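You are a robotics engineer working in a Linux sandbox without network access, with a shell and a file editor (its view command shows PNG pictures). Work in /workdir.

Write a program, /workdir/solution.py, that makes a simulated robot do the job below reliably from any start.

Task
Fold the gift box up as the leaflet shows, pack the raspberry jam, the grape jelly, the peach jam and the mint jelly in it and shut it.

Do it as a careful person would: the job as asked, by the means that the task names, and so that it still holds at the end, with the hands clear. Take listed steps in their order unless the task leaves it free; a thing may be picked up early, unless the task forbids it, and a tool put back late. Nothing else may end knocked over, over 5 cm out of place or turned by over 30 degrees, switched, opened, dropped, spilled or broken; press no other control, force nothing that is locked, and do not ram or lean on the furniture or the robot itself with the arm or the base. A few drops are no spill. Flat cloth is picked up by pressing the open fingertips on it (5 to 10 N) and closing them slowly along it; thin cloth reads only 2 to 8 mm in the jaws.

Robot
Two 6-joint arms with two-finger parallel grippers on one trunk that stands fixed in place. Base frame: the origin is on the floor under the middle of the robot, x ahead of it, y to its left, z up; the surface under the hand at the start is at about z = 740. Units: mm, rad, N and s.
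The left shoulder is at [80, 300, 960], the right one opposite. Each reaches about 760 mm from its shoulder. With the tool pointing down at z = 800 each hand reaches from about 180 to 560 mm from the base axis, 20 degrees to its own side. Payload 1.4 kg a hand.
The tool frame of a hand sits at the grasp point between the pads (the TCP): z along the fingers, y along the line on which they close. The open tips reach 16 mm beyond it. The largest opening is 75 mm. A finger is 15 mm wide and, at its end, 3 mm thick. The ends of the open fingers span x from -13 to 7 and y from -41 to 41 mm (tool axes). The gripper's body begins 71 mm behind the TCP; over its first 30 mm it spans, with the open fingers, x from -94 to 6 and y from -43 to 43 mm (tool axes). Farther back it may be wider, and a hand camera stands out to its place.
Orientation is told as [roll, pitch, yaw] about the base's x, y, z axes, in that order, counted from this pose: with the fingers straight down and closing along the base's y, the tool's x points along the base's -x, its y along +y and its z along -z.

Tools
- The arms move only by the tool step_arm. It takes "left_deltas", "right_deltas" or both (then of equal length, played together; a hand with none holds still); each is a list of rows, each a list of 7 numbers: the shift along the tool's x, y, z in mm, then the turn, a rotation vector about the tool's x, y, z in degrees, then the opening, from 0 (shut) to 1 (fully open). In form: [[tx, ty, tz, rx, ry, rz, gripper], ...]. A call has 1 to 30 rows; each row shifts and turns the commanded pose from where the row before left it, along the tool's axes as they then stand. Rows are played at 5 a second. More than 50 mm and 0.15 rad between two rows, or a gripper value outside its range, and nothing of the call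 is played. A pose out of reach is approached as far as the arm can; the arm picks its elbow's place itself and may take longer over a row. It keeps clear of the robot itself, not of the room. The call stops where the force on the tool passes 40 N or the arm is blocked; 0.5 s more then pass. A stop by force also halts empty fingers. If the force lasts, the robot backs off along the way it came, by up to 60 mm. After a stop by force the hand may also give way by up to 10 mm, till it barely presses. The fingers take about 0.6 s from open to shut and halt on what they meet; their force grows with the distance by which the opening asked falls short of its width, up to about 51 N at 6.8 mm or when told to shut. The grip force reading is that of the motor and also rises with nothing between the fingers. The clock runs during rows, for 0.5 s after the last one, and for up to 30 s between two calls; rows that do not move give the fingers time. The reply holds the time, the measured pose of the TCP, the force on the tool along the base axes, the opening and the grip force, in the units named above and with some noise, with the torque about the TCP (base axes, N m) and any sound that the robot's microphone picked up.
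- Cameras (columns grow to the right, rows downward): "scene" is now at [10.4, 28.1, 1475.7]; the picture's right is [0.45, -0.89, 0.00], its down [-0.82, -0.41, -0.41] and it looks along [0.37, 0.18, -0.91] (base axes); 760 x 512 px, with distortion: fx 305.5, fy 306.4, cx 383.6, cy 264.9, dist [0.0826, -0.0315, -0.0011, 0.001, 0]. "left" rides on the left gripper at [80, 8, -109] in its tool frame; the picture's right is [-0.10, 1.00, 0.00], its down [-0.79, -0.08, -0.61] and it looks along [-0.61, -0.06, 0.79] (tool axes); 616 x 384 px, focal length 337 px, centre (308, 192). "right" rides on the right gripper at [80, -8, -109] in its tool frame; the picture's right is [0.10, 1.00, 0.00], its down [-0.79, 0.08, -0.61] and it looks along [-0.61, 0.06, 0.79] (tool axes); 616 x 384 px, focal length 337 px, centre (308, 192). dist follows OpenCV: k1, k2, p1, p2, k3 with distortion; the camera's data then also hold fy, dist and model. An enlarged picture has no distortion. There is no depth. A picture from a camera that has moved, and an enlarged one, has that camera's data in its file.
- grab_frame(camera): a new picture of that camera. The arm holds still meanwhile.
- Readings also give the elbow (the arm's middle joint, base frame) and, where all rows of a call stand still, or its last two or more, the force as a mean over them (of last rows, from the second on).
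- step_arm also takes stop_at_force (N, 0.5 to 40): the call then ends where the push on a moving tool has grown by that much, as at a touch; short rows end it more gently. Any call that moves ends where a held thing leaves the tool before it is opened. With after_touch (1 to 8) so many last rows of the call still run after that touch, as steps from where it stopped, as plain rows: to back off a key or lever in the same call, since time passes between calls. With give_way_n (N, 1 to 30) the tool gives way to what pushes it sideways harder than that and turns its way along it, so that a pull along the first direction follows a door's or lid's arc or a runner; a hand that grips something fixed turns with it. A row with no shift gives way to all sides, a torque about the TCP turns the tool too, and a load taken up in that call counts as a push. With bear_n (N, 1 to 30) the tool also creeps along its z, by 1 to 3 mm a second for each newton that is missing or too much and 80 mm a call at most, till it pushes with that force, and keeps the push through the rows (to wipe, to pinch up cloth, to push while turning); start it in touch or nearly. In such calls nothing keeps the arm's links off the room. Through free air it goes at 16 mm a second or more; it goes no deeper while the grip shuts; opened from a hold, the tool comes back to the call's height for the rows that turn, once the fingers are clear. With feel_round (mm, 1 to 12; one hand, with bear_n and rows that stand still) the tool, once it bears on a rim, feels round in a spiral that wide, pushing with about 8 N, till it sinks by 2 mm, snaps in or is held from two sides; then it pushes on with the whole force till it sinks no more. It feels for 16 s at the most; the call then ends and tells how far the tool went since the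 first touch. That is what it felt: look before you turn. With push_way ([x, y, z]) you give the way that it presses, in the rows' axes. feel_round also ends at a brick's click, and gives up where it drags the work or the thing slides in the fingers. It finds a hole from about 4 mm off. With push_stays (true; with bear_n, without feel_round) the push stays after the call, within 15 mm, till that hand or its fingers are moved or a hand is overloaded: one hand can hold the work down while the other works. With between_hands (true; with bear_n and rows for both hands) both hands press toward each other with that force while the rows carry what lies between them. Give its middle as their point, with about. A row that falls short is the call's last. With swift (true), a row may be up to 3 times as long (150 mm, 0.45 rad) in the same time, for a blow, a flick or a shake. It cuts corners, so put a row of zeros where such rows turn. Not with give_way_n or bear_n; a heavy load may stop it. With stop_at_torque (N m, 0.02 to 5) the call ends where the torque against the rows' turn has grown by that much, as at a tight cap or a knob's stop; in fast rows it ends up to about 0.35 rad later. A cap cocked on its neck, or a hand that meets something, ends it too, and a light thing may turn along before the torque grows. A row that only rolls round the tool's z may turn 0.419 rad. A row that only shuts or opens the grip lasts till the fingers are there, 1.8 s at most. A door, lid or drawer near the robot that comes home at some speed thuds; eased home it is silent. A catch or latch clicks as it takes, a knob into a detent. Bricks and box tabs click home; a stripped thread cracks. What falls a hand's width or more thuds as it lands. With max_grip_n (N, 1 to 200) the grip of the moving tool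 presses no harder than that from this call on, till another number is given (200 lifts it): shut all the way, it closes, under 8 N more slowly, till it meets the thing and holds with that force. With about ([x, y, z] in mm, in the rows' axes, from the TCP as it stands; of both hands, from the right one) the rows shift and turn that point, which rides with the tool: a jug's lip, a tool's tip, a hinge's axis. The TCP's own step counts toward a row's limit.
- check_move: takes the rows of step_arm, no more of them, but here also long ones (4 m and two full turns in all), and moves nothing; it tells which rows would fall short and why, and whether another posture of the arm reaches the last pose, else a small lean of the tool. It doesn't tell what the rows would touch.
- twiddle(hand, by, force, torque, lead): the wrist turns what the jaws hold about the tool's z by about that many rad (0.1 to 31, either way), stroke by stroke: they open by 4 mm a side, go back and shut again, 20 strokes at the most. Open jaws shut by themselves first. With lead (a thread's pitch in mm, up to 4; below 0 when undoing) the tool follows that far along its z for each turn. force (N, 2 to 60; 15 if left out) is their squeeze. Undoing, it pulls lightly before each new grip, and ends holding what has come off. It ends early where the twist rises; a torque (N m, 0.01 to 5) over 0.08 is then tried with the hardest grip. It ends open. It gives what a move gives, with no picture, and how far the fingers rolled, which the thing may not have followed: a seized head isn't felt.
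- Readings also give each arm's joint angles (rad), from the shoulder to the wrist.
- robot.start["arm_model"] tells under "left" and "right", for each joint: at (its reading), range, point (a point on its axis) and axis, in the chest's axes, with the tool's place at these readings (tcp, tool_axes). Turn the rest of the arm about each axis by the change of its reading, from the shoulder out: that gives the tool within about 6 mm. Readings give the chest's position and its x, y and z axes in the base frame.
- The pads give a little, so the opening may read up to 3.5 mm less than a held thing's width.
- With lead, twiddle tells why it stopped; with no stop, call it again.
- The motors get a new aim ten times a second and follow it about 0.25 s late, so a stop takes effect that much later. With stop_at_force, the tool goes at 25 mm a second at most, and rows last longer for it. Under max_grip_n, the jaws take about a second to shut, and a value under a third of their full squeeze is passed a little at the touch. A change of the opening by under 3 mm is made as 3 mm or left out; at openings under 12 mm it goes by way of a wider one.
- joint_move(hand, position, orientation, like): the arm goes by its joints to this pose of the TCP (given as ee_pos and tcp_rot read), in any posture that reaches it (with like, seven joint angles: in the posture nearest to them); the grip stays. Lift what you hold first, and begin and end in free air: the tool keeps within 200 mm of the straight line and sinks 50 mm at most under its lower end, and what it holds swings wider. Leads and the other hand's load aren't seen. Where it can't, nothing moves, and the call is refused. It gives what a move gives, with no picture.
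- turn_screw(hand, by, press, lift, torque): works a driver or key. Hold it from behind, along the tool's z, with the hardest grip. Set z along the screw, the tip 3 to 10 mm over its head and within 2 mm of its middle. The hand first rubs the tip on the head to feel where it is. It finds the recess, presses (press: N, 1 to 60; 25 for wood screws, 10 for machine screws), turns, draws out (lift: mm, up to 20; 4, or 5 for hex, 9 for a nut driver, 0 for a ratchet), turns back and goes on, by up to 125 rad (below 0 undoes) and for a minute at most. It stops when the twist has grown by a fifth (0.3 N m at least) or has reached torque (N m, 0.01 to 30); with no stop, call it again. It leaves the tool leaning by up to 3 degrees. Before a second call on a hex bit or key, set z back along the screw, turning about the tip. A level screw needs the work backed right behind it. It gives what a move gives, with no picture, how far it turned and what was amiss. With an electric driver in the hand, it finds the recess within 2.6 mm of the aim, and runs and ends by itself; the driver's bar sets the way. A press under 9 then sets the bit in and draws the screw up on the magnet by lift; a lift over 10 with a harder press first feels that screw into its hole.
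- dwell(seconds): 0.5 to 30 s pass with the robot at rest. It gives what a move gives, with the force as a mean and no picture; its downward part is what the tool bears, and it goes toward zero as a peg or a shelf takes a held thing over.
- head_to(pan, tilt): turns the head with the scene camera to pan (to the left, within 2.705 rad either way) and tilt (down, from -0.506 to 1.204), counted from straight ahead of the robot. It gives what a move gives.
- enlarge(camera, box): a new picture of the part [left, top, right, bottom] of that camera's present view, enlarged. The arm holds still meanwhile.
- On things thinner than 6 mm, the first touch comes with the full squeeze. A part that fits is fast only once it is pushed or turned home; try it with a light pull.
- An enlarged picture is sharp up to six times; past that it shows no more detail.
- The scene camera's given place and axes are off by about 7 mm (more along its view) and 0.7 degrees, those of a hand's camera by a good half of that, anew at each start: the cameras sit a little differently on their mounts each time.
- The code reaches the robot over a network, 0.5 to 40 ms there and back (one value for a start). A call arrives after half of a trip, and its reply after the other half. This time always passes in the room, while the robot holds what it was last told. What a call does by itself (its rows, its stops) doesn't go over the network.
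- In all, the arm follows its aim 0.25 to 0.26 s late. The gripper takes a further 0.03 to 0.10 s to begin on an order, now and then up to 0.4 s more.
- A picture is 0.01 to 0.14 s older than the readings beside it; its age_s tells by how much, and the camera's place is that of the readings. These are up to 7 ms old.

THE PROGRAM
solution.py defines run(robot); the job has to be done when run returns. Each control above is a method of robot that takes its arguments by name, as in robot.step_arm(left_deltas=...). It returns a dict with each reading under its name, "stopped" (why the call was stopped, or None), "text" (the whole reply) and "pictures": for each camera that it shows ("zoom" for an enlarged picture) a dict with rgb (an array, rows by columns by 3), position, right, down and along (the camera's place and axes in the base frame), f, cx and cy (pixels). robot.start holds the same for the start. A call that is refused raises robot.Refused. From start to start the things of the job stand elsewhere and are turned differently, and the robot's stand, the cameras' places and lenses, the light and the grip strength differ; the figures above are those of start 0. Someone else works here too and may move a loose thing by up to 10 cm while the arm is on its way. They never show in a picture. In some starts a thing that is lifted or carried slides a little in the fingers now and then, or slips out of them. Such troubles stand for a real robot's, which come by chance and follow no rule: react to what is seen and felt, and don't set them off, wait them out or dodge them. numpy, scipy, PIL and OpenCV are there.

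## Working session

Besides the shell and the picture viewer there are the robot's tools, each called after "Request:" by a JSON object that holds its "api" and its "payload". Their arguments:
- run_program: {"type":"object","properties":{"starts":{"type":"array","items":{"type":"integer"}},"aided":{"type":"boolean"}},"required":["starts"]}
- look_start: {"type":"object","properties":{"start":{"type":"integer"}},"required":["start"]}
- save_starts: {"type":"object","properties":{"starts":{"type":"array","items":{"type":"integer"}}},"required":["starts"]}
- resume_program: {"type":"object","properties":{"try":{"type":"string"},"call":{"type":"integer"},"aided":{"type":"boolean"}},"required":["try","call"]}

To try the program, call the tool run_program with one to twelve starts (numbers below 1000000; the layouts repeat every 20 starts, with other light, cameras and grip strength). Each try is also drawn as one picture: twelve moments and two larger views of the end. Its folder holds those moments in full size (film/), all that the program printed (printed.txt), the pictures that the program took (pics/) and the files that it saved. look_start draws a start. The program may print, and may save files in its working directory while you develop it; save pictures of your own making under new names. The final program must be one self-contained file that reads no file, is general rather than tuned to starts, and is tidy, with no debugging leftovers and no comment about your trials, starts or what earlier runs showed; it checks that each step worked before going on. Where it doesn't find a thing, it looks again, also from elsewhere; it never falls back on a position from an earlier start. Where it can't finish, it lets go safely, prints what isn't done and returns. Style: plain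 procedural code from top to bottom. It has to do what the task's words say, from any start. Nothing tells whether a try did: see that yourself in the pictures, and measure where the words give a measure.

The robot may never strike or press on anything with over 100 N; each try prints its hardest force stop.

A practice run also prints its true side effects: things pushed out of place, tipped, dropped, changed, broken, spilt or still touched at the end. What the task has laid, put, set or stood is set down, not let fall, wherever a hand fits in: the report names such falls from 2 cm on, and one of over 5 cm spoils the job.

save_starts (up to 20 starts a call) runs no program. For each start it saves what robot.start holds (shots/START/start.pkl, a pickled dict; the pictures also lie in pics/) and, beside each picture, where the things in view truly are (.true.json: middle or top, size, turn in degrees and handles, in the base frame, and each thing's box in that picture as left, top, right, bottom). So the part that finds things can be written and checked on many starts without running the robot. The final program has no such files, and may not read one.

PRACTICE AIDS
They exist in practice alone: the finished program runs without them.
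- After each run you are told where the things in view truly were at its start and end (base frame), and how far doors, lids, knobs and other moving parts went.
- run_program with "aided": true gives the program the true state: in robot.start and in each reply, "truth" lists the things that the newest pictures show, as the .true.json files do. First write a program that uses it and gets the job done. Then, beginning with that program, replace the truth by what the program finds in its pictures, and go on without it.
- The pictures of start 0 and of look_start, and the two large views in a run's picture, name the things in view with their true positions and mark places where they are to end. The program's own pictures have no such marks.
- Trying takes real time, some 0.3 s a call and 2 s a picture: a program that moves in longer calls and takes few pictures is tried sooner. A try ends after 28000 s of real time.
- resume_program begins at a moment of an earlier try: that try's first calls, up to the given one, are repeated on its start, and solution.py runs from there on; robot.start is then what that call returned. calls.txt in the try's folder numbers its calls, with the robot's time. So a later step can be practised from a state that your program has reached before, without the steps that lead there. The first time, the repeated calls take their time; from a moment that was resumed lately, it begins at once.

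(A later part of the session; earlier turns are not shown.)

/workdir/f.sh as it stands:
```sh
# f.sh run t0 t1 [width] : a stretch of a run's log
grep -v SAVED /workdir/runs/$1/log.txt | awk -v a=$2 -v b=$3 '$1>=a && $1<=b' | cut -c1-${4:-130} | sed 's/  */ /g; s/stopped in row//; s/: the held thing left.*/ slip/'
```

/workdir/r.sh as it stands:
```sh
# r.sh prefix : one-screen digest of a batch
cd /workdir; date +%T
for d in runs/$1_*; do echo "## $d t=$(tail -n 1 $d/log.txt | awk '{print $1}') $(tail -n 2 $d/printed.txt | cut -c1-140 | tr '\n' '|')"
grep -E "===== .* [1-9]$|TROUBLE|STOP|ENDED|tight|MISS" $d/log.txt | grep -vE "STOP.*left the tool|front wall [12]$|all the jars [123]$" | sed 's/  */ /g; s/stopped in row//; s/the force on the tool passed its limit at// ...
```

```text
truly, at the start (base frame, mm): gift box middle [417.0, 128.0, 741.0], turned -103.0 degrees; raspberry jam middle [622.0, 278.0, 761.0], turned -13.0 degrees; gift box inside top [421.0, 127.0, 743.0], turned -103.0 degrees; grape jelly middle [541.0, 326.0, 761.0], turned 118.0 degrees; peach jam middle [578.0, -81.0, 761.0], turned 57.0 degrees; mint jelly middle [484.0, -122.0, 761.0], turned 97.0 degrees; gift box left front ear middle [377.0, 279.0, 741.0], turned to -0.0 degrees (shut 90.0, open 0.0); gift box left inner wall middle [466.0, 350.0, 741.0], turned to -0.0 degrees (shut 90.0, open 0.0); gift box left wall top middle [459.0, 316.0, 741.0], turned to -0.0 degrees (shut 90.0, open 0.0); gift box left outer wall middle [451.0, 281.0, 741.0], turned to -0.0 degrees (shut 90.0, open 0.0); gift box right inner wall middle [367.0, -93.0, 741.0], turned to -0.0 degrees (shut 90.0, open 0.0); gift box right wall top middle [375.0, -59.0, 741.0], turned to -0.0 degrees (shut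 90.0, open 0.0)
truly, at the end (base frame, mm): gift box middle [396.0, -5.0, 741.0], turned -90.0 degrees; gift box right wall top middle [397.0, -125.0, 806.0], turned to 92.6 degrees (shut 90.0, open 0.0); gift box right front ear middle [373.0, -125.0, 772.0], turned to 89.3 degrees (shut 90.0, open 0.0); gift box left wall top middle [395.0, 115.0, 807.0], turned to 90.4 degrees (shut 90.0, open 0.0); gift box right outer wall middle [397.0, -128.0, 774.0], turned to 89.6 degrees (shut 90.0, open 0.0); gift box left front ear middle [371.0, 115.0, 772.0], turned to 89.3 degrees (shut 90.0, open 0.0); gift box right inner wall middle [397.0, -121.0, 775.0], turned to 86.7 degrees (shut 90.0, open 0.0); gift box right lid wing middle [400.0, -115.0, 782.0], turned to 93.5 degrees (shut 90.0, open 0.0); gift box left outer wall middle [395.0, 119.0, 774.0], turned to 89.6 degrees (shut 90.0, open 0.0); gift box left inner wall middle [395.0, 112.0, 775.0], turned to 89.0 degrees (shut 90.0, open 0.0); gift box left lid wing middle [398.0, 106.0, 782.0], turned to 94.3 degrees (shut 90.0, open 0.0)
truly, parts that move: gift box left front ear turns from 90 (shut) to 0 (open) degrees: -0 at the start, -0 to 150.9 on the way, 89.3 at the end; gift box left inner wall turns from 90 (shut) to 0 (open) degrees: -0 at the start, -0 to 110.7 on the way, 89 at the end; gift box left wall top turns from 90 (shut) to 0 (open) degrees: -0 at the start, -0.2 to 100 on the way, 90.4 at the end; gift box left outer wall turns from 90 (shut) to 0 (open) degrees: -0 at the start, -0 to 90.4 on the way, 89.6 at the end; gift box right inner wall turns from 90 (shut) to 0 (open) degrees: -0 at the start, -0 to 112.1 on the way, 86.7 at the end; gift box right wall top turns from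 90 (shut) to 0 (open) degrees: -0 at the start, -0.1 to 100 on the way, 92.6 at the end; gift box front wall turns from 90 (shut) to 0 (open) degrees: -0 at the start, -0 to 132.4 on the way, 89.2 at the end; gift box left back ear turns from 90 (shut) to 0 (open) degrees: 0 at the start, -4 to 147.4 on the way, 89.3 at the end
The box is folded, packed and shut.

start 261: the program ran to its end; ended at 862 s after 563 calls; force stops 0; side effects: none; picture: runs/089_start261/film.png
truly, at the start (base frame, mm): gift box middle [386.0, -7.0, 741.0], turned -81.0 degrees; raspberry jam middle [233.0, 171.0, 761.0], turned -6.0 degrees; gift box inside top [390.0, -6.0, 743.0], turned -81.0 degrees; grape jelly middle [494.0, 248.0, 761.0], turned -177.0 degrees; peach jam middle [329.0, -286.0, 761.0], turned -62.0 degrees; mint jelly middle [290.0, -199.0, 761.0], turned -125.0 degrees; gift box left front ear middle [294.0, 118.0, 741.0], turned to -0.0 degrees (shut 90.0, open 0.0); gift box left outer wall middle [363.0, 147.0, 741.0], turned to -0.0 degrees (shut 90.0, open 0.0); gift box left wall top middle [358.0, 183.0, 741.0], turned to -0.0 degrees (shut 90.0, open 0.0); gift box front wall middle [313.0, -18.0, 741.0], turned to -0.0 degrees (shut 90.0, open 0.0); gift box left inner wall middle [352.0, 217.0, 741.0], turned to -0.0 degrees (shut 90.0, open 0.0); gift box left back ear middle [437.0, 140.0, 741.0], turned to 0.0 degrees (shut 90.0, open 0.0); gift box back wall middle [459.0, 4.0, 741.0], turned to -0.0 degrees (shut 90.0, open 0.0); gift box right front ear middle [335.0, -154.0, 741.0], turned to -0.0 degrees (shut 90.0, open 0.0); gift box left lid wing middle [509.0, 148.0, 741.0], turned to 0.0 degrees (shut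 90.0, open 0.0); gift box right outer wall middle [409.0, -161.0, 741.0], turned to -0.0 degrees (shut 90.0, open 0.0)
truly, at the end (base frame, mm): gift box middle [387.0, 8.0, 741.0], turned -89.0 degrees; gift box left wall top middle [385.0, 128.0, 806.0], turned to 92.8 degrees (shut 90.0, open 0.0); gift box left front ear middle [361.0, 128.0, 772.0], turned to 89.3 degrees (shut 90.0, open 0.0); gift box left outer wall middle [385.0, 132.0, 774.0], turned to 89.6 degrees (shut 90.0, open 0.0); gift box left inner wall middle [385.0, 124.0, 775.0], turned to 86.5 degrees (shut 90.0, open 0.0); gift box left lid wing middle [388.0, 119.0, 782.0], turned to 92.5 degrees (shut 90.0, open 0.0); gift box right wall top middle [388.0, -112.0, 806.0], turned to 94.3 degrees (shut 90.0, open 0.0); gift box right front ear middle [364.0, -112.0, 772.0], turned to 89.3 degrees (shut 90.0, open 0.0); gift box right outer wall middle [388.0, -115.0, 774.0], turned to 89.6 degrees (shut 90.0, open 0.0); gift box right inner wall middle [388.0, -108.0, 774.0], turned to 85.1 degrees (shut 90.0, open 0.0); gift box right lid wing middle [391.0, -103.0, 782.0], turned to 93.1 degrees (shut 90.0, open 0.0)
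truly, parts that move: gift box left front ear turns from 90 (shut) to 0 (open) degrees: -0 at the start, -0 to 150.6 on the way, 89.3 at the end; gift box left outer wall turns from 90 (shut) to 0 (open) degrees: -0 at the start, -0 to 90.4 on the way, 89.6 at the end; gift box left wall top turns from 90 (shut) to 0 (open) degrees: -0 at the start, -0.3 to 99.7 on the way, 92.8 at the end; gift box front wall turns from 90 (shut) to 0 (open) degrees: -0 at the start, -0 to 130.2 on the way, 89.2 at the end; gift box left inner wall turns from 90 (shut) to 0 (open) degrees: -0 at the start, -0 to 110.1 on the way, 86.5 at the end; gift box left back ear turns from 90 (shut) to 0 (open) degrees: 0 at the start, -4.2 to 147.5 on the way, 89.3 at the end; gift box back wall turns from 90 (shut) to 0 (open) degrees: -0 at the start, -0 to 137.5 on the way, 91.2 at the end; gift box right front ear turns from 90 (shut) to 0 (open) degrees: -0 at the start, -0.4 to 145.3 on the way, 89.3 at the end
The box is folded, packed and shut.

start 262: the program ran to its end; ended at 854 s after 571 calls; force stops 0; side effects: none; picture: runs/089_start262/film.png
truly, at the start (base frame, mm): gift box middle [384.0, -2.0, 741.0], turned -88.0 degrees; raspberry jam middle [479.0, 220.0, 761.0], turned -178.0 degrees; gift box inside top [388.0, -2.0, 743.0], turned -88.0 degrees; grape jelly middle [597.0, 288.0, 761.0], turned 22.0 degrees; peach jam middle [460.0, -335.0, 761.0], turned -1.0 degrees; mint jelly middle [593.0, -352.0, 761.0], turned -43.0 degrees; gift box right front ear middle [316.0, -142.0, 741.0], turned to -0.0 degrees (shut 90.0, open 0.0); gift box front wall middle [310.0, -4.0, 741.0], turned to -0.0 degrees (shut 90.0, open 0.0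); gift box left front ear middle [308.0, 133.0, 741.0], turned to -0.0 degrees (shut 90.0, open 0.0); gift box right outer wall middle [388.0, -158.0, 741.0], turned to -0.0 degrees (shut 90.0, open 0.0); gift box left outer wall middle [379.0, 154.0, 741.0], turned to -0.0 degrees (shut 90.0, open 0.0); gift box right wall top middle [389.0, -194.0, 741.0], turned to -0.0 degrees (shut 90.0, open 0.0); gift box left wall top middle [378.0, 190.0, 741.0], turned to -0.0 degrees (shut 90.0, open 0.0); gift box right inner wall middle [390.0, -229.0, 741.0], turned to -0.0 degrees (shut 90.0, open 0.0); gift box left inner wall middle [377.0, 224.0, 741.0], turned to -0.0 degrees (shut 90.0, open 0.0); gift box left back ear middle [452.0, 138.0, 741.0], turned to 0.0 degrees (shut 90.0, open 0.0)
truly, at the end (base frame, mm): gift box middle [406.0, 1.0, 741.0], turned -91.0 degrees; gift box left wall top middle [408.0, 121.0, 806.0], turned to 91.7 degrees (shut 90.0, open 0.0); gift box left front ear middle [384.0, 122.0, 772.0], turned to 89.3 degrees (shut 90.0, open 0.0); gift box left outer wall middle [408.0, 125.0, 774.0], turned to 89.6 degrees (shut 90.0, open 0.0); gift box left inner wall middle [408.0, 117.0, 775.0], turned to 87.6 degrees (shut 90.0, open 0.0); gift box left lid wing middle [411.0, 111.0, 782.0], turned to 94.4 degrees (shut 90.0, open 0.0); gift box right wall top middle [404.0, -119.0, 806.0], turned to 92.8 degrees (shut 90.0, open 0.0); gift box right front ear middle [380.0, -119.0, 772.0], turned to 89.3 degrees (shut 90.0, open 0.0); gift box right outer wall middle [404.0, -122.0, 774.0], turned to 89.6 degrees (shut 90.0, open 0.0); gift box right inner wall middle [404.0, -115.0, 775.0], turned to 86.6 degrees (shut 90.0,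 open 0.0); gift box right lid wing middle [407.0, -110.0, 782.0], turned to 91.9 degrees (shut 90.0, open 0.0)
truly, parts that move: gift box right front ear turns from 90 (shut) to 0 (open) degrees: -0 at the start, -0 to 145.8 on the way, 89.3 at the end; gift box front wall turns from 90 (shut) to 0 (open) degrees: -0 at the start, -0 to 131.4 on the way, 89.2 at the end; gift box left front ear turns from 90 (shut) to 0 (open) degrees: -0 at the start, -0.8 to 149.8 on the way, 89.3 at the end; gift box right outer wall turns from 90 (shut) to 0 (open) degrees: -0 at the start, -0 to 90.4 on the way, 89.6 at the end; gift box left outer wall turns from 90 (shut) to 0 (open) degrees: -0 at the start, -0 to 90.4 on the way, 89.6 at the end; gift box right wall top turns from 90 (shut) to 0 (open) degrees: -0 at the start, -0 to 100.1 on the way, 92.8 at the end; gift box left wall top turns from 90 (shut) to 0 (open) degrees: -0 at the start, -0.2 to 99.7 on the way, 91.7 at the end; gift box right inner wall turns from 90 (shut) to 0 (open) degrees: -0 at the start, -0 to 107.9 on the way, 86.6 at the end
The box is folded, packed and shut.

start 263: the program ran to its end; ended at 874 s after 594 calls; force stops 0; side effects: none; picture: runs/089_start263/film.png
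truly, at the start (base frame, mm): gift box middle [373.0, -78.0, 741.0], turned -110.0 degrees; raspberry jam middle [591.0, 128.0, 761.0], turned -79.0 degrees; gift box inside top [377.0, -79.0, 743.0], turned -110.0 degrees; grape jelly middle [482.0, 219.0, 761.0], turned 138.0 degrees; peach jam middle [539.0, -353.0, 761.0], turned 23.0 degrees; mint jelly middle [360.0, -374.0, 761.0], turned 57.0 degrees; gift box right outer wall middle [320.0, -224.0, 741.0], turned to -0.0 degrees (shut 90.0, open 0.0); gift box right back ear middle [394.0, -232.0, 741.0], turned to 0.0 degrees (shut 90.0, open 0.0); gift box right wall top middle [307.0, -258.0, 741.0], turned to -0.0 degrees (shut 90.0, open 0.0); gift box right front ear middle [258.0, -183.0, 741.0], turned to -0.0 degrees (shut 90.0, open 0.0); gift box right inner wall middle [295.0, -291.0, 741.0], turned to -0.0 degrees (shut 90.0, open 0.0); gift box right lid wing middle [463.0, -254.0, 741.0], turned to 0.0 degrees (shut 90.0, open 0.0); gift box back wall middle [443.0, -103.0, 741.0], turned to -0.0 degrees (shut 90.0, open 0.0); gift box front wall middle [304.0, -53.0, 741.0], turned to -0.0 degrees (shut 90.0, open 0.0); gift box lid middle [511.0, -128.0, 741.0], turned to -0.0 degrees (shut 90.0, open 0.0); gift box tuck flap middle [575.0, -152.0, 741.0], turned to -0.0 degrees (shut 90.0, open 0.0)
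truly, at the end (base frame, mm): gift box middle [399.0, 5.0, 741.0], turned -85.0 degrees; gift box left wall top middle [390.0, 125.0, 806.0], turned to 91.2 degrees (shut 90.0, open 0.0); gift box left front ear middle [366.0, 123.0, 772.0], turned to 89.3 degrees (shut 90.0, open 0.0); gift box left outer wall middle [389.0, 129.0, 774.0], turned to 89.6 degrees (shut 90.0, open 0.0); gift box right wall top middle [409.0, -114.0, 806.0], turned to 93.7 degrees (shut 90.0, open 0.0); gift box right front ear middle [385.0, -116.0, 772.0], turned to 89.3 degrees (shut 90.0, open 0.0); gift box left inner wall middle [390.0, 121.0, 775.0], turned to 88.1 degrees (shut 90.0, open 0.0); gift box left lid wing middle [393.0, 115.0, 782.0], turned to 94.9 degrees (shut 90.0, open 0.0); gift box right outer wall middle [410.0, -118.0, 774.0], turned to 89.6 degrees (shut 90.0, open 0.0); gift box right inner wall middle [409.0, -111.0, 774.0], turned to 85.7 degrees (shut 90.0, open 0.0); gift box right lid wing middle [411.0, -105.0, 782.0], turned to 92.9 degrees (shut 90.0, open 0.0)
truly, parts that move: gift box right outer wall turns from 90 (shut) to 0 (open) degrees: -0 at the start, -0 to 90.4 on the way, 89.6 at the end; gift box right back ear turns from 90 (shut) to 0 (open) degrees: 0 at the start, -1.2 to 145 on the way, 89.3 at the end; gift box right wall top turns from 90 (shut) to 0 (open) degrees: -0 at the start, -0 to 99.6 on the way, 93.7 at the end; gift box right front ear turns from 90 (shut) to 0 (open) degrees: -0 at the start, -0 to 146.9 on the way, 89.3 at the end; gift box right inner wall turns from 90 (shut) to 0 (open) degrees: -0 at the start, -0 to 110.8 on the way, 85.7 at the end; gift box right lid wing turns from 90 (shut) to 0 (open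) degrees: 0 at the start, 0 to 161.9 on the way, 92.9 at the end; gift box back wall turns from 90 (shut) to 0 (open) degrees: -0 at the start, -0 to 137.3 on the way, 91.2 at the end; gift box front wall turns from 90 (shut) to 0 (open) degrees: -0 at the start, -0 to 131.5 on the way, 89.2 at the end
The box is folded, packed and shut.

start 264: the program ran to its end; ended at 848 s after 549 calls; force stops 0; side effects: none; picture: runs/089_start264/film.png
truly, at the start (base frame, mm): gift box middle [347.0, -50.0, 741.0], turned -102.0 degrees; raspberry jam middle [652.0, 272.0, 761.0], turned 135.0 degrees; gift box inside top [351.0, -51.0, 743.0], turned -102.0 degrees; grape jelly middle [526.0, 228.0, 761.0], turned 71.0 degrees; peach jam middle [519.0, -267.0, 761.0], turned 33.0 degrees; mint jelly middle [439.0, -284.0, 761.0], turned 109.0 degrees; gift box right inner wall middle [299.0, -272.0, 741.0], turned to -0.0 degrees (shut 90.0, open 0.0); gift box right wall top middle [306.0, -237.0, 741.0], turned to -0.0 degrees (shut 90.0, open 0.0); gift box left inner wall middle [396.0, 171.0, 741.0], turned to -0.0 degrees (shut 90.0, open 0.0); gift box left wall top middle [388.0, 137.0, 741.0], turned to -0.0 degrees (shut 90.0, open 0.0); gift box right outer wall middle [314.0, -202.0, 741.0], turned to -0.0 degrees (shut 90.0, open 0.0); gift box left front ear middle [306.0, 100.0, 741.0], turned to -0.0 degrees (shut 90.0, open 0.0); gift box right front ear middle [247.0, -169.0, 741.0], turned to -0.0 degrees (shut 90.0, open 0.0); gift box right back ear middle [388.0, -200.0, 741.0], turned to 0.0 degrees (shut 90.0, open 0.0); gift box left outer wall middle [381.0, 102.0, 741.0], turned to -0.0 degrees (shut 90.0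, open 0.0); gift box right lid wing middle [460.0, -213.0, 741.0], turned to 0.0 degrees (shut 90.0, open 0.0)
truly, at the end (base frame, mm): gift box middle [396.0, 13.0, 741.0], turned -90.0 degrees; gift box left wall top middle [396.0, 133.0, 806.0], turned to 91.1 degrees (shut 90.0, open 0.0); gift box left front ear middle [372.0, 133.0, 772.0], turned to 89.3 degrees (shut 90.0, open 0.0); gift box left outer wall middle [396.0, 136.0, 774.0], turned to 89.6 degrees (shut 90.0, open 0.0); gift box right wall top middle [395.0, -108.0, 806.0], turned to 91.7 degrees (shut 90.0, open 0.0); gift box left inner wall middle [396.0, 129.0, 775.0], turned to 88.3 degrees (shut 90.0, open 0.0); gift box left lid wing middle [399.0, 124.0, 782.0], turned to 92.4 degrees (shut 90.0, open 0.0); gift box right front ear middle [371.0, -107.0, 772.0], turned to 89.3 degrees (shut 90.0, open 0.0); gift box right outer wall middle [395.0, -111.0, 774.0], turned to 89.6 degrees (shut 90.0, open 0.0); gift box right inner wall middle [395.0, -104.0, 775.0], turned to 87.7 degrees (shut 90.0, open 0.0); gift box right lid wing middle [398.0, -98.0, 782.0], turned to 93.7 degrees (shut 90.0, open 0.0)
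truly, parts that move: gift box right inner wall turns from 90 (shut) to 0 (open) degrees: -0 at the start, -0 to 110.5 on the way, 87.7 at the end; gift box right wall top turns from 90 (shut) to 0 (open) degrees: -0 at the start, -0 to 100 on the way, 91.7 at the end; gift box left inner wall turns from 90 (shut) to 0 (open) degrees: -0 at the start, -0 to 106 on the way, 88.3 at the end; gift box left wall top turns from 90 (shut) to 0 (open) degrees: -0 at the start, -0.4 to 99.9 on the way, 91.1 at the end; gift box right outer wall turns from 90 (shut) to 0 (open) degrees: -0 at the start, -0 to 90.4 on the way, 89.6 at the end; gift box left front ear turns from 90 (shut) to 0 (open) degrees: -0 at the start, -0 to 150.1 on the way, 89.3 at the end; gift box right front ear turns from 90 (shut) to 0 (open) degrees: -0 at the start, -0 to 146.2 on the way, 89.3 at the end; gift box right back ear turns from 90 (shut) to 0 (open) degrees: 0 at the start, -1.1 to 143.3 on the way, 89.3 at the end
The box is folded, packed and shut.

start 265: the program ran to its end; ended at 965 s after 622 calls; force stops 0; side effects: none; picture: runs/089_start265/film.png
truly, at the start (base frame, mm): gift box middle [297.0, -25.0, 741.0], turned -98.0 degrees; raspberry jam middle [268.0, 458.0, 761.0], turned 55.0 degrees; gift box inside top [301.0, -25.0, 743.0], turned -98.0 degrees; grape jelly middle [505.0, 234.0, 761.0], turned -112.0 degrees; peach jam middle [289.0, -346.0, 761.0], turned -87.0 degrees; mint jelly middle [463.0, -201.0, 761.0], turned -110.0 degrees; gift box right front ear middle [207.0, -151.0, 741.0], turned to -0.0 degrees (shut 90.0, open 0.0); gift box front wall middle [224.0, -14.0, 741.0], turned to -0.0 degrees (shut 90.0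, open 0.0); gift box right outer wall middle [276.0, -179.0, 741.0], turned to -0.0 degrees (shut 90.0, open 0.0); gift box right wall top middle [271.0, -215.0, 741.0], turned to -0.0 degrees (shut 90.0, open 0.0); gift box right back ear middle [350.0, -171.0, 741.0], turned to 0.0 degrees (shut 90.0, open 0.0); gift box back wall middle [371.0, -35.0, 741.0], turned to -0.0 degrees (shut 90.0, open 0.0); gift box right inner wall middle [266.0, -249.0, 741.0], turned to -0.0 degrees (shut 90.0, open 0.0); gift box right lid wing middle [422.0, -178.0, 741.0], turned to 0.0 degrees (shut 90.0, open 0.0); gift box lid middle [442.0, -45.0, 741.0], turned to -0.0 degrees (shut 90.0, open 0.0); gift box left front ear middle [245.0, 122.0, 741.0], turned to -0.0 degrees (shut 90.0, open 0.0)
truly, at the end (base frame, mm): gift box middle [399.0, 9.0, 741.0], turned -90.0 degrees; gift box left wall top middle [400.0, 129.0, 807.0], turned to 90.4 degrees (shut 90.0, open 0.0); gift box left front ear middle [376.0, 129.0, 772.0], turned to 89.3 degrees (shut 90.0, open 0.0); gift box right wall top middle [399.0, -112.0, 806.0], turned to 93.4 degrees (shut 90.0, open 0.0); gift box left outer wall middle [400.0, 132.0, 774.0], turned to 89.6 degrees (shut 90.0, open 0.0); gift box right front ear middle [375.0, -111.0, 772.0], turned to 89.3 degrees (shut 90.0, open 0.0); gift box left inner wall middle [400.0, 125.0, 775.0], turned to 89.0 degrees (shut 90.0, open 0.0); gift box left lid wing middle [403.0, 119.0, 782.0], turned to 92.7 degrees (shut 90.0, open 0.0); gift box right outer wall middle [399.0, -115.0, 774.0], turned to 89.6 degrees (shut 90.0, open 0.0); gift box right inner wall middle [399.0, -108.0, 774.0], turned to 85.9 degrees (shut 90.0, open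 0.0); gift box right lid wing middle [402.0, -102.0, 782.0], turned to 93.9 degrees (shut 90.0, open 0.0)
truly, parts that move: gift box right front ear turns from 90 (shut) to 0 (open) degrees: -0 at the start, -0 to 148.2 on the way, 89.3 at the end; gift box front wall turns from 90 (shut) to 0 (open) degrees: -0 at the start, -0 to 131.9 on the way, 89.2 at the end; gift box right outer wall turns from 90 (shut) to 0 (open) degrees: -0 at the start, -0.2 to 90.4 on the way, 89.6 at the end; gift box right wall top turns from 90 (shut) to 0 (open) degrees: -0 at the start, -0 to 98.5 on the way, 93.4 at the end; gift box right back ear turns from 90 (shut) to 0 (open) degrees: 0 at the start, -1.5 to 145.3 on the way, 89.3 at the end; gift box back wall turns from 90 (shut) to 0 (open) degrees: -0 at the start, -0 to 137.6 on the way, 91.2 at the end; gift box right inner wall turns from 90 (shut) to 0 (open) degrees: -0 at the start, -0 to 110.6 on the way, 85.9 at the end; gift box right lid wing turns from 90 (shut) to 0 (open) degrees: 0 at the start, 0 to 162 on the way, 93.9 at the end
The box is folded, packed and shut.

start 266: the program ran to its end; ended at 957 s after 623 calls; force stops 1, the hardest at 41 N; side effects: none; picture: runs/089_start266/film.png
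truly, at the start (base frame, mm): gift box middle [290.0, -7.0, 741.0], turned -73.0 degrees; raspberry jam middle [471.0, 367.0, 761.0], turned 112.0 degrees; gift box inside top [294.0, -6.0, 743.0], turned -73.0 degrees; grape jelly middle [318.0, 366.0, 761.0], turned 137.0 degrees; peach jam middle [308.0, -328.0, 761.0], turned -141.0 degrees; mint jelly middle [514.0, -288.0, 761.0], turned 169.0 degrees; gift box right outer wall middle [336.0, -156.0, 741.0], turned to -0.0 degrees (shut 90.0, open 0.0); gift box right front ear middle [262.0, -160.0, 741.0], turned to -0.0 degrees (shut 90.0, open 0.0); gift box right wall top middle [346.0, -190.0, 741.0], turned to -0.0 degrees (shut 90.0, open 0.0); gift box right back ear middle [400.0, -117.0, 741.0], turned to 0.0 degrees (shut 90.0, open 0.0); gift box right inner wall middle [357.0, -224.0, 741.0], turned to -0.0 degrees (shut 90.0, open 0.0); gift box front wall middle [220.0, -28.0, 741.0], turned to -0.0 degrees (shut 90.0, open 0.0); gift box left back ear middle [319.0, 146.0, 741.0], turned to 0.0 degrees (shut 90.0, open 0.0); gift box left outer wall middle [245.0, 142.0, 741.0], turned to -0.0 degrees (shut 90.0, open 0.0); gift box left wall top middle [234.0, 177.0, 741.0], turned to -0.0 degrees (shut 90.0, open 0.0); gift box back wall middle [361.0, 15.0, 741.0], turned to -0.0 degrees (shut 90.0, open 0.0)
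truly, at the end (base frame, mm): gift box middle [392.0, -2.0, 741.0], turned -89.0 degrees; gift box right wall top middle [394.0, -123.0, 806.0], turned to 91.3 degrees (shut 90.0, open 0.0); gift box right front ear middle [370.0, -123.0, 772.0], turned to 89.3 degrees (shut 90.0, open 0.0); gift box left wall top middle [390.0, 118.0, 806.0], turned to 92.7 degrees (shut 90.0, open 0.0); gift box right outer wall middle [394.0, -126.0, 774.0], turned to 89.6 degrees (shut 90.0, open 0.0); gift box left front ear middle [365.0, 117.0, 772.0], turned to 89.3 degrees (shut 90.0, open 0.0); gift box right inner wall middle [394.0, -119.0, 775.0], turned to 88.1 degrees (shut 90.0, open 0.0); gift box left outer wall middle [389.0, 121.0, 774.0], turned to 89.6 degrees (shut 90.0, open 0.0); gift box right lid wing middle [397.0, -114.0, 782.0], turned to 91.7 degrees (shut 90.0, open 0.0); gift box left inner wall middle [390.0, 114.0, 775.0], turned to 86.7 degrees (shut 90.0, open 0.0); gift box left lid wing middle [393.0, 108.0, 782.0], turned to 93.7 degrees (shut 90.0, open 0.0)
truly, parts that move: gift box right outer wall turns from 90 (shut) to 0 (open) degrees: -0 at the start, -0.4 to 90.4 on the way, 89.6 at the end; gift box right front ear turns from 90 (shut) to 0 (open) degrees: -0 at the start, -0 to 145.6 on the way, 89.3 at the end; gift box right wall top turns from 90 (shut) to 0 (open) degrees: -0 at the start, -0 to 99.9 on the way, 91.3 at the end; gift box right back ear turns from 90 (shut) to 0 (open) degrees: 0 at the start, -1.1 to 142.9 on the way, 89.3 at the end; gift box right inner wall turns from 90 (shut) to 0 (open) degrees: -0 at the start, -0 to 110.4 on the way, 88.1 at the end; gift box front wall turns from 90 (shut) to 0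 (open) degrees: -0 at the start, -0 to 131.7 on the way, 89.2 at the end; gift box left back ear turns from 90 (shut) to 0 (open) degrees: 0 at the start, -4.7 to 148.7 on the way, 89.3 at the end; gift box left outer wall turns from 90 (shut) to 0 (open) degrees: -0 at the start, -0 to 90.4 on the way, 89.6 at the end
The box is folded, packed and shut.

start 267: the program ran to its end; ended at 898 s after 604 calls; force stops 0; side effects: none; picture: runs/089_start267/film.png
truly, at the start (base frame, mm): gift box middle [282.0, 65.0, 741.0], turned -102.0 degrees; raspberry jam middle [348.0, 387.0, 761.0], turned 171.0 degrees; gift box inside top [286.0, 64.0, 743.0], turned -102.0 degrees; grape jelly middle [305.0, 500.0, 761.0], turned 26.0 degrees; peach jam middle [377.0, -333.0, 761.0], turned 11.0 degrees; mint jelly middle [436.0, -209.0, 761.0], turned -59.0 degrees; gift box left wall top middle [321.0, 252.0, 741.0], turned to -0.0 degrees (shut 90.0, open 0.0); gift box left outer wall middle [314.0, 217.0, 741.0], turned to -0.0 degrees (shut 90.0, open 0.0); gift box left inner wall middle [328.0, 287.0, 741.0], turned to -0.0 degrees (shut 90.0, open 0.0); gift box left front ear middle [239.0, 214.0, 741.0], turned to -0.0 degrees (shut 90.0, open 0.0); gift box left back ear middle [381.0, 185.0, 741.0], turned to 0.0 degrees (shut 90.0, open 0.0); gift box left lid wing middle [451.0, 167.0, 741.0], turned to 0.0 degrees (shut 90.0, open 0.0); gift box front wall middle [210.0, 79.0, 741.0], turned to -0.0 degrees (shut 90.0, open 0.0); gift box back wall middle [355.0, 50.0, 741.0], turned to -0.0 degrees (shut 90.0, open 0.0); gift box lid middle [426.0, 35.0, 741.0], turned to -0.0 degrees (shut 90.0, open 0.0); gift box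 tuck flap middle [493.0, 21.0, 741.0], turned to -0.0 degrees (shut 90.0, open 0.0)
truly, at the end (base frame, mm): gift box middle [402.0, 3.0, 741.0], turned -90.0 degrees; gift box left wall top middle [403.0, 123.0, 806.0], turned to 92.6 degrees (shut 90.0, open 0.0); gift box left front ear middle [379.0, 123.0, 772.0], turned to 89.3 degrees (shut 90.0, open 0.0); gift box right wall top middle [402.0, -117.0, 806.0], turned to 93.2 degrees (shut 90.0, open 0.0); gift box left outer wall middle [403.0, 127.0, 774.0], turned to 89.6 degrees (shut 90.0, open 0.0); gift box right front ear middle [377.0, -117.0, 772.0], turned to 89.3 degrees (shut 90.0, open 0.0); gift box left inner wall middle [403.0, 119.0, 775.0], turned to 86.7 degrees (shut 90.0, open 0.0); gift box left lid wing middle [406.0, 114.0, 782.0], turned to 92.2 degrees (shut 90.0, open 0.0); gift box right outer wall middle [402.0, -120.0, 774.0], turned to 89.6 degrees (shut 90.0, open 0.0); gift box right inner wall middle [402.0, -113.0, 774.0], turned to 86.2 degrees (shut 90.0, open 0.0); gift box right lid wing middle [405.0, -108.0, 782.0], turned to 93.4 degrees (shut 90.0, open 0.0)
truly, parts that move: gift box left wall top turns from 90 (shut) to 0 (open) degrees: -0 at the start, -0.2 to 99.8 on the way, 92.6 at the end; gift box left outer wall turns from 90 (shut) to 0 (open) degrees: -0 at the start, -0 to 90.4 on the way, 89.6 at the end; gift box left inner wall turns from 90 (shut) to 0 (open) degrees: -0 at the start, -0 to 110 on the way, 86.7 at the end; gift box left front ear turns from 90 (shut) to 0 (open) degrees: -0 at the start, -0.1 to 152.2 on the way, 89.3 at the end; gift box left back ear turns from 90 (shut) to 0 (open) degrees: 0 at the start, -4.2 to 147.1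 on the way, 89.3 at the end; gift box left lid wing turns from 90 (shut) to 0 (open) degrees: 0 at the start, 0 to 161.2 on the way, 92.2 at the end; gift box front wall turns from 90 (shut) to 0 (open) degrees: -0 at the start, -0 to 126.8 on the way, 89.2 at the end; gift box back wall turns from 90 (shut) to 0 (open) degrees: -0 at the start, -0 to 137.5 on the way, 91.2 at the end
The box is folded, packed and shut.

start 268: the program ran to its end; ended at 906 s after 610 calls; force stops 2, the hardest at 47 N; side effects: none; picture: runs/089_start268/film.png
truly, at the start (base frame, mm): gift box middle [343.0, -62.0, 741.0], turned -76.0 degrees; raspberry jam middle [305.0, 279.0, 761.0], turned 8.0 degrees; gift box inside top [347.0, -61.0, 743.0], turned -76.0 degrees; grape jelly middle [441.0, 187.0, 761.0], turned -73.0 degrees; peach jam middle [539.0, -402.0, 761.0], turned -155.0 degrees; mint jelly middle [440.0, -463.0, 761.0], turned -84.0 degrees; gift box left front ear middle [240.0, 54.0, 741.0], turned to -0.0 degrees (shut 90.0, open 0.0); gift box right wall top middle [389.0, -248.0, 741.0], turned to -0.0 degrees (shut 90.0, open 0.0); gift box right inner wall middle [397.0, -282.0, 741.0], turned to -0.0 degrees (shut 90.0, open 0.0); gift box right front ear middle [306.0, -213.0, 741.0], turned to -0.0 degrees (shut 90.0, open 0.0); gift box right outer wall middle [380.0, -214.0, 741.0], turned to -0.0 degrees (shut 90.0, open 0.0); gift box left outer wall middle [306.0, 89.0, 741.0], turned to -0.0 degrees (shut 90.0, open 0.0); gift box left wall top middle [297.0, 124.0, 741.0], turned to -0.0 degrees (shut 90.0, open 0.0); gift box front wall middle [271.0, -80.0, 741.0], turned to -0.0 degrees (shut 90.0,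 open 0.0); gift box left inner wall middle [289.0, 158.0, 741.0], turned to -0.0 degrees (shut 90.0, open 0.0); gift box left back ear middle [380.0, 89.0, 741.0], turned to 0.0 degrees (shut 90.0, open 0.0)
truly, at the end (base frame, mm): gift box middle [403.0, -7.0, 741.0], turned -88.0 degrees; gift box right wall top middle [406.0, -128.0, 806.0], turned to 91.5 degrees (shut 90.0, open 0.0); gift box right front ear middle [382.0, -128.0, 772.0], turned to 89.3 degrees (shut 90.0, open 0.0); gift box right outer wall middle [406.0, -131.0, 774.0], turned to 89.6 degrees (shut 90.0, open 0.0); gift box right inner wall middle [406.0, -124.0, 775.0], turned to 87.9 degrees (shut 90.0, open 0.0); gift box right lid wing middle [409.0, -118.0, 782.0], turned to 92.6 degrees (shut 90.0, open 0.0); gift box left wall top middle [399.0, 113.0, 806.0], turned to 94.1 degrees (shut 90.0, open 0.0); gift box left front ear middle [375.0, 112.0, 772.0], turned to 89.3 degrees (shut 90.0, open 0.0); gift box left outer wall middle [399.0, 116.0, 774.0], turned to 89.6 degrees (shut 90.0, open 0.0); gift box left inner wall middle [399.0, 109.0, 774.0], turned to 85.3 degrees (shut 90.0, open 0.0); gift box left lid wing middle [402.0, 104.0, 782.0], turned to 91.7 degrees (shut 90.0, open 0.0)
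truly, parts that move: gift box left front ear turns from 90 (shut) to 0 (open) degrees: -0 at the start, -0 to 148.9 on the way, 89.3 at the end; gift box right wall top turns from 90 (shut) to 0 (open) degrees: -0 at the start, -0 to 99.9 on the way, 91.5 at the end; gift box right inner wall turns from 90 (shut) to 0 (open) degrees: -0 at the start, -0 to 109.6 on the way, 87.9 at the end; gift box right front ear turns from 90 (shut) to 0 (open) degrees: -0 at the start, -0 to 146.5 on the way, 89.3 at the end; gift box right outer wall turns from 90 (shut) to 0 (open) degrees: -0 at the start, -0.1 to 90.4 on the way, 89.6 at the end; gift box left outer wall turns from 90 (shut) to 0 (open) degrees: -0 at the start, -0 to 90.4 on the way, 89.6 at the end; gift box left wall top turns from 90 (shut) to 0 (open) degrees: -0 at the start, -0.3 to 99.9 on the way, 94.1 at the end; gift box front wall turns from 90 (shut) to 0 (open) degrees: -0 at the start, -0 to 131.2 on the way, 89.2 at the end
The box is folded, packed and shut.
```

```bash
cd /workdir; sh r.sh 089; grep -H leant runs/089*/log.txt | cut -c1-150 | head
```

```text
09:55:47
## runs/089_start257 t=851.6 The box is folded, packed and shut.|
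 244.9 STOP  3 (right hand):  40 N 
 244.9 TROUBLE  3 (right hand):  40 N 
 247.5 MISS left
## runs/089_start258 t=890.6 The box is folded, packed and shut.|
## runs/089_start259 t=839.5 The box is folded, packed and shut.|
## runs/089_start260 t=864.0 The box is folded, packed and shut.|
## runs/089_start261 t=861.5 The box is folded, packed and shut.|
## runs/089_start262 t=853.6 The box is folded, packed and shut.|
## runs/089_start263 t=874.2 The box is folded, packed and shut.|
## runs/089_start264 t=847.5 The box is folded, packed and shut.|
## runs/089_start265 t=964.6 The box is folded, packed and shut.|
 255.8 again: raise the front wall 3
 618.5 again: lock the left side wall 1
## runs/089_start266 t=957.0 The box is folded, packed and shut.|
 121.3 again: slide the blank into reach 1
 282.0 again: raise the front wall 3
 310.3 STOP  7 (left hand):  41 N 
 310.3 TROUBLE  7 (left hand):  41 N 
 320.4 again: raise the front wall 4
## runs/089_start267 t=897.9 The box is folded, packed and shut.|
 245.4 again: raise the front wall 3
## runs/089_start268 t=905.9 The box is folded, packed and shut.|
 196.5 STOP  3 (left hand):  40 N 
 196.5 TROUBLE  3 (left hand):  40 N 
 231.2 again: raise the front wall 3
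 257.4 STOP  7 (left hand):  47 N 
 257.4 TROUBLE  7 (left hand):  47 N 
 268.2 again: raise the front wall 4
```

```bash
cd /workdir; sh f.sh 089_start257 225 275 130; echo; sh f.sh 089_start266 260 345 130; echo; sh f.sh 089_start268 185 290 130
```

```text
 225.6 tilt 38 l -42,110,5 e 4,0,-1 F 2,0,26 g58 
 231.1 deep r -32,-113,3 e 1,3,0 F 0,0,22 g50 
 236.1 deep l -42,114,2 e 11,-4,1 F -6,0,27 g28 
 237.9 over l -42,113,2 e 12,-3,1 F -3,1,24 g28 
 237.9 over r -37,-113,2 e 6,3,1 F -2,2,21 g26 
 239.2 over l -41,113,3 e 10,-3,0 F -2,1,24 g18 
 239.2 over r -39,-114,3 e 9,4,0 F -1,0,19 g20 
 240.5 over l -42,113,4 e 11,-3,-1 F -2,2,21 g14 
 240.5 over r -39,-115,4 e 8,5,0 F -3,1,15 g13 
 242.2 over l -41,113,5 e 9,-3,-1 F -2,2,18 g8 
 242.2 over r -37,-114,4 e 6,4,-1 F -1,0,15 g8 
 243.8 over l -40,113,5 e 8,-3,-2 F -4,0,15 g5 
 243.8 over r -37,-114,4 e 6,4,-1 F -4,0,14 g6 
 244.9 STOP  3 (right hand): the force on the tool passed its limit at 40 N (the readings are from after the
 244.9 TROUBLE  3 (right hand): the force on the tool passed its limit at 40 N (the readings are from after the stop
 247.5 MISS left 9.6 [ 0.3 1. 1.4 1.5 0.8 -1.3]
 247.5 MISS left 17.5 [ 0.3 1. 1.3 1.5 0.8 -1.3]
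 247.5 MISS left 26.0 [ 0.3 1. 1.3 1.5 0.8 -1.3]
 247.5 MISS left 25.9 [ 0.3 1. 1.3 1.5 0.8 -1.3]
 247.5 MISS left 25.9 [ 0.3 1. 1.3 1.5 0.8 -1.3]
 256.7 LOOK 344,-29,2 true 344,-29,2 front=74
 256.7 LOOK 344,-29,2 true 344,-29,2 front=74
 256.7 ===== slide the blank straight 0
 266.3 grip r -44,-31,14 e -2,1,1 F 0,1,1 g2 
 273.0 LOOK 324,-18,0 true 324,-18,0 front=73
 273.0 ===== raise the back wall 0

 264.0 astride TRUTH 
 268.1 grip l -40,110,3 e 2,0,0 F -2,0,24 g67 
 268.1 grip r -40,-112,1 e 3,2,2 F -4,-1,18 g68 
 269.8 tilt 8 l -40,110,3 e 4,0,0 F -3,-1,22 g66 
 270.9 tilt 16 l -41,112,3 e 4,-2,0 F -1,0,20 g65 
 272.3 tilt 28 l -45,112,4 e 7,-2,-1 F -3,0,21 g61 
 273.9 tilt 38 l -45,113,5 e 7,-3,-1 F -3,0,18 g60 
 282.0 LOOK 336,-5,4 true 336,-5,4 front=19
 282.0 ===== raise the front wall 3
 288.0 astride TRUTH 
 292.3 grip l -40,111,3 e 2,-1,0 F -4,1,23 g63 
 292.3 grip r -39,-111,1 e 3,1,2 F -4,0,22 g67 
 293.9 tilt 8 l -40,110,3 e 4,0,0 F -3,-1,25 g62 
 294.9 tilt 16 l -41,112,3 e 4,-2,0 F -2,1,20 g61 
 296.2 tilt 28 l -45,112,4 e 7,-2,-1 F -2,1,21 g57 
 297.4 STOP  1 (left hand) slip
 298.5 tilt 38 l -48,115,5 e 10,-5,-2 F -6,0,20 g58 
 304.7 STOP  5 (left hand) slip
 306.4 deep r -34,-112,2 e 4,2,1 F -1,1,19 g51 
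 310.3 STOP  7 (left hand): the force on the tool passed its limit at 41 N (the readings are from after the 
 310.3 TROUBLE  7 (left hand): the force on the tool passed its limit at 41 N (the readings are from after the stop)
 320.4 LOOK 337,-2,7 true 337,-2,7 front=34
 320.4 ===== raise the front wall 4
 327.1 astride TRUTH 
 331.5 grip l -37,112,2 e 0,-2,1 F 0,0,28 g57 
 331.5 grip r -39,-112,0 e 3,2,3 F -2,0,24 g57 
 332.7 tilt 8 l -39,113,2 e 2,-3,1 F -3,-1,27 g53 
 333.6 tilt 16 l -38,114,3 e 0,-4,1 F -1,0,27 g53 
 335.0 tilt 28 l -39,114,4 e 0,-4,0 F 0,2,28 g50 
 336.1 tilt 38 l -40,114,4 e 1,-4,0 F 0,1,24 g50 
 341.7 deep r -39,-113,2 e 7,3,1 F 0,0,16 g49 

 188.6 astride TRUTH 
 192.6 grip l -37,109,3 e 0,1,0 F -2,0,15 g68 
 192.6 grip r -45,-114,2 e 6,4,1 F -2,1,14 g64 
 194.3 tilt 8 l -39,110,3 e 2,0,0 F -3,1,16 g67 
 195.4 tilt 16 l -41,110,3 e 4,0,0 F -4,1,16 g66 
 196.5 STOP  3 (left hand): the force on the tool passed its limit at 40 N (the readings are from after the 
 196.5 TROUBLE  3 (left hand): the force on the tool passed its limit at 40 N (the readings are from after the stop)
 207.2 LOOK 319,-27,1 true 319,-27,1 front=3
 207.2 ===== raise the front wall 2
 213.7 astride TRUTH 
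 217.7 grip l -38,110,3 e 1,0,0 F -3,-1,17 g68 
 217.7 grip r -42,-113,2 e 4,3,1 F 0,0,22 g67 
 219.3 tilt 8 l -39,111,3 e 3,-1,0 F -1,1,21 g66 
 220.4 tilt 16 l -40,111,4 e 3,-1,0 F -2,2,22 g66 
 221.9 tilt 28 l -45,112,5 e 7,-2,-2 F -3,1,21 g62 
 223.0 tilt 38 l -46,112,6 e 8,-2,-2 F -4,1,19 g62 
 231.2 LOOK 319,-28,1 true 319,-28,1 front=20
 231.2 ===== raise the front wall 3
 237.2 astride TRUTH 
 241.6 grip l -41,115,-1 e 4,-5,4 F -3,2,32 g65 
 241.6 grip r -41,-113,2 e 2,3,1 F -1,0,22 g60 
 243.2 tilt 8 l -40,113,1 e 3,-3,2 F -3,1,29 g63 
 244.3 tilt 16 l -40,112,3 e 3,-2,0 F -1,0,30 g63 
 245.7 tilt 28 l -41,112,5 e 3,-2,-1 F 1,0,28 g59 
 247.1 STOP  3 (right hand) slip
 247.9 tilt 38 l -44,112,6 e 6,-2,-2 F -2,1,19 g58 
 253.3 deep r -35,-112,1 e 4,2,2 F -3,-1,30 g50 
 257.4 STOP  7 (left hand): the force on the tool passed its limit at 47 N (the readings are from after the 
 257.4 TROUBLE  7 (left hand): the force on the tool passed its limit at 47 N (the readings are from after the stop)
 268.2 LOOK 320,-28,3 true 320,-28,3 front=38
 268.2 ===== raise the front wall 4
 274.9 astride TRUTH 
 280.0 grip l -40,112,3 e -1,-2,0 F 1,2,20 g45 
 280.0 grip r -40,-111,2 e -2,1,1 F -1,-1,24 g44 
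 281.6 tilt 8 l -42,112,3 e 4,-2,1 F -2,1,20 g41 
 282.6 tilt 16 l -42,112,4 e 4,-2,0 F 0,1,22 g40 
 283.9 tilt 28 l -44,113,5 e 6,-3,-1 F -1,2,21 g40 
 285.0 tilt 38 l -46,113,7 e 8,-3,-3 F -1,1,23 g40 
```

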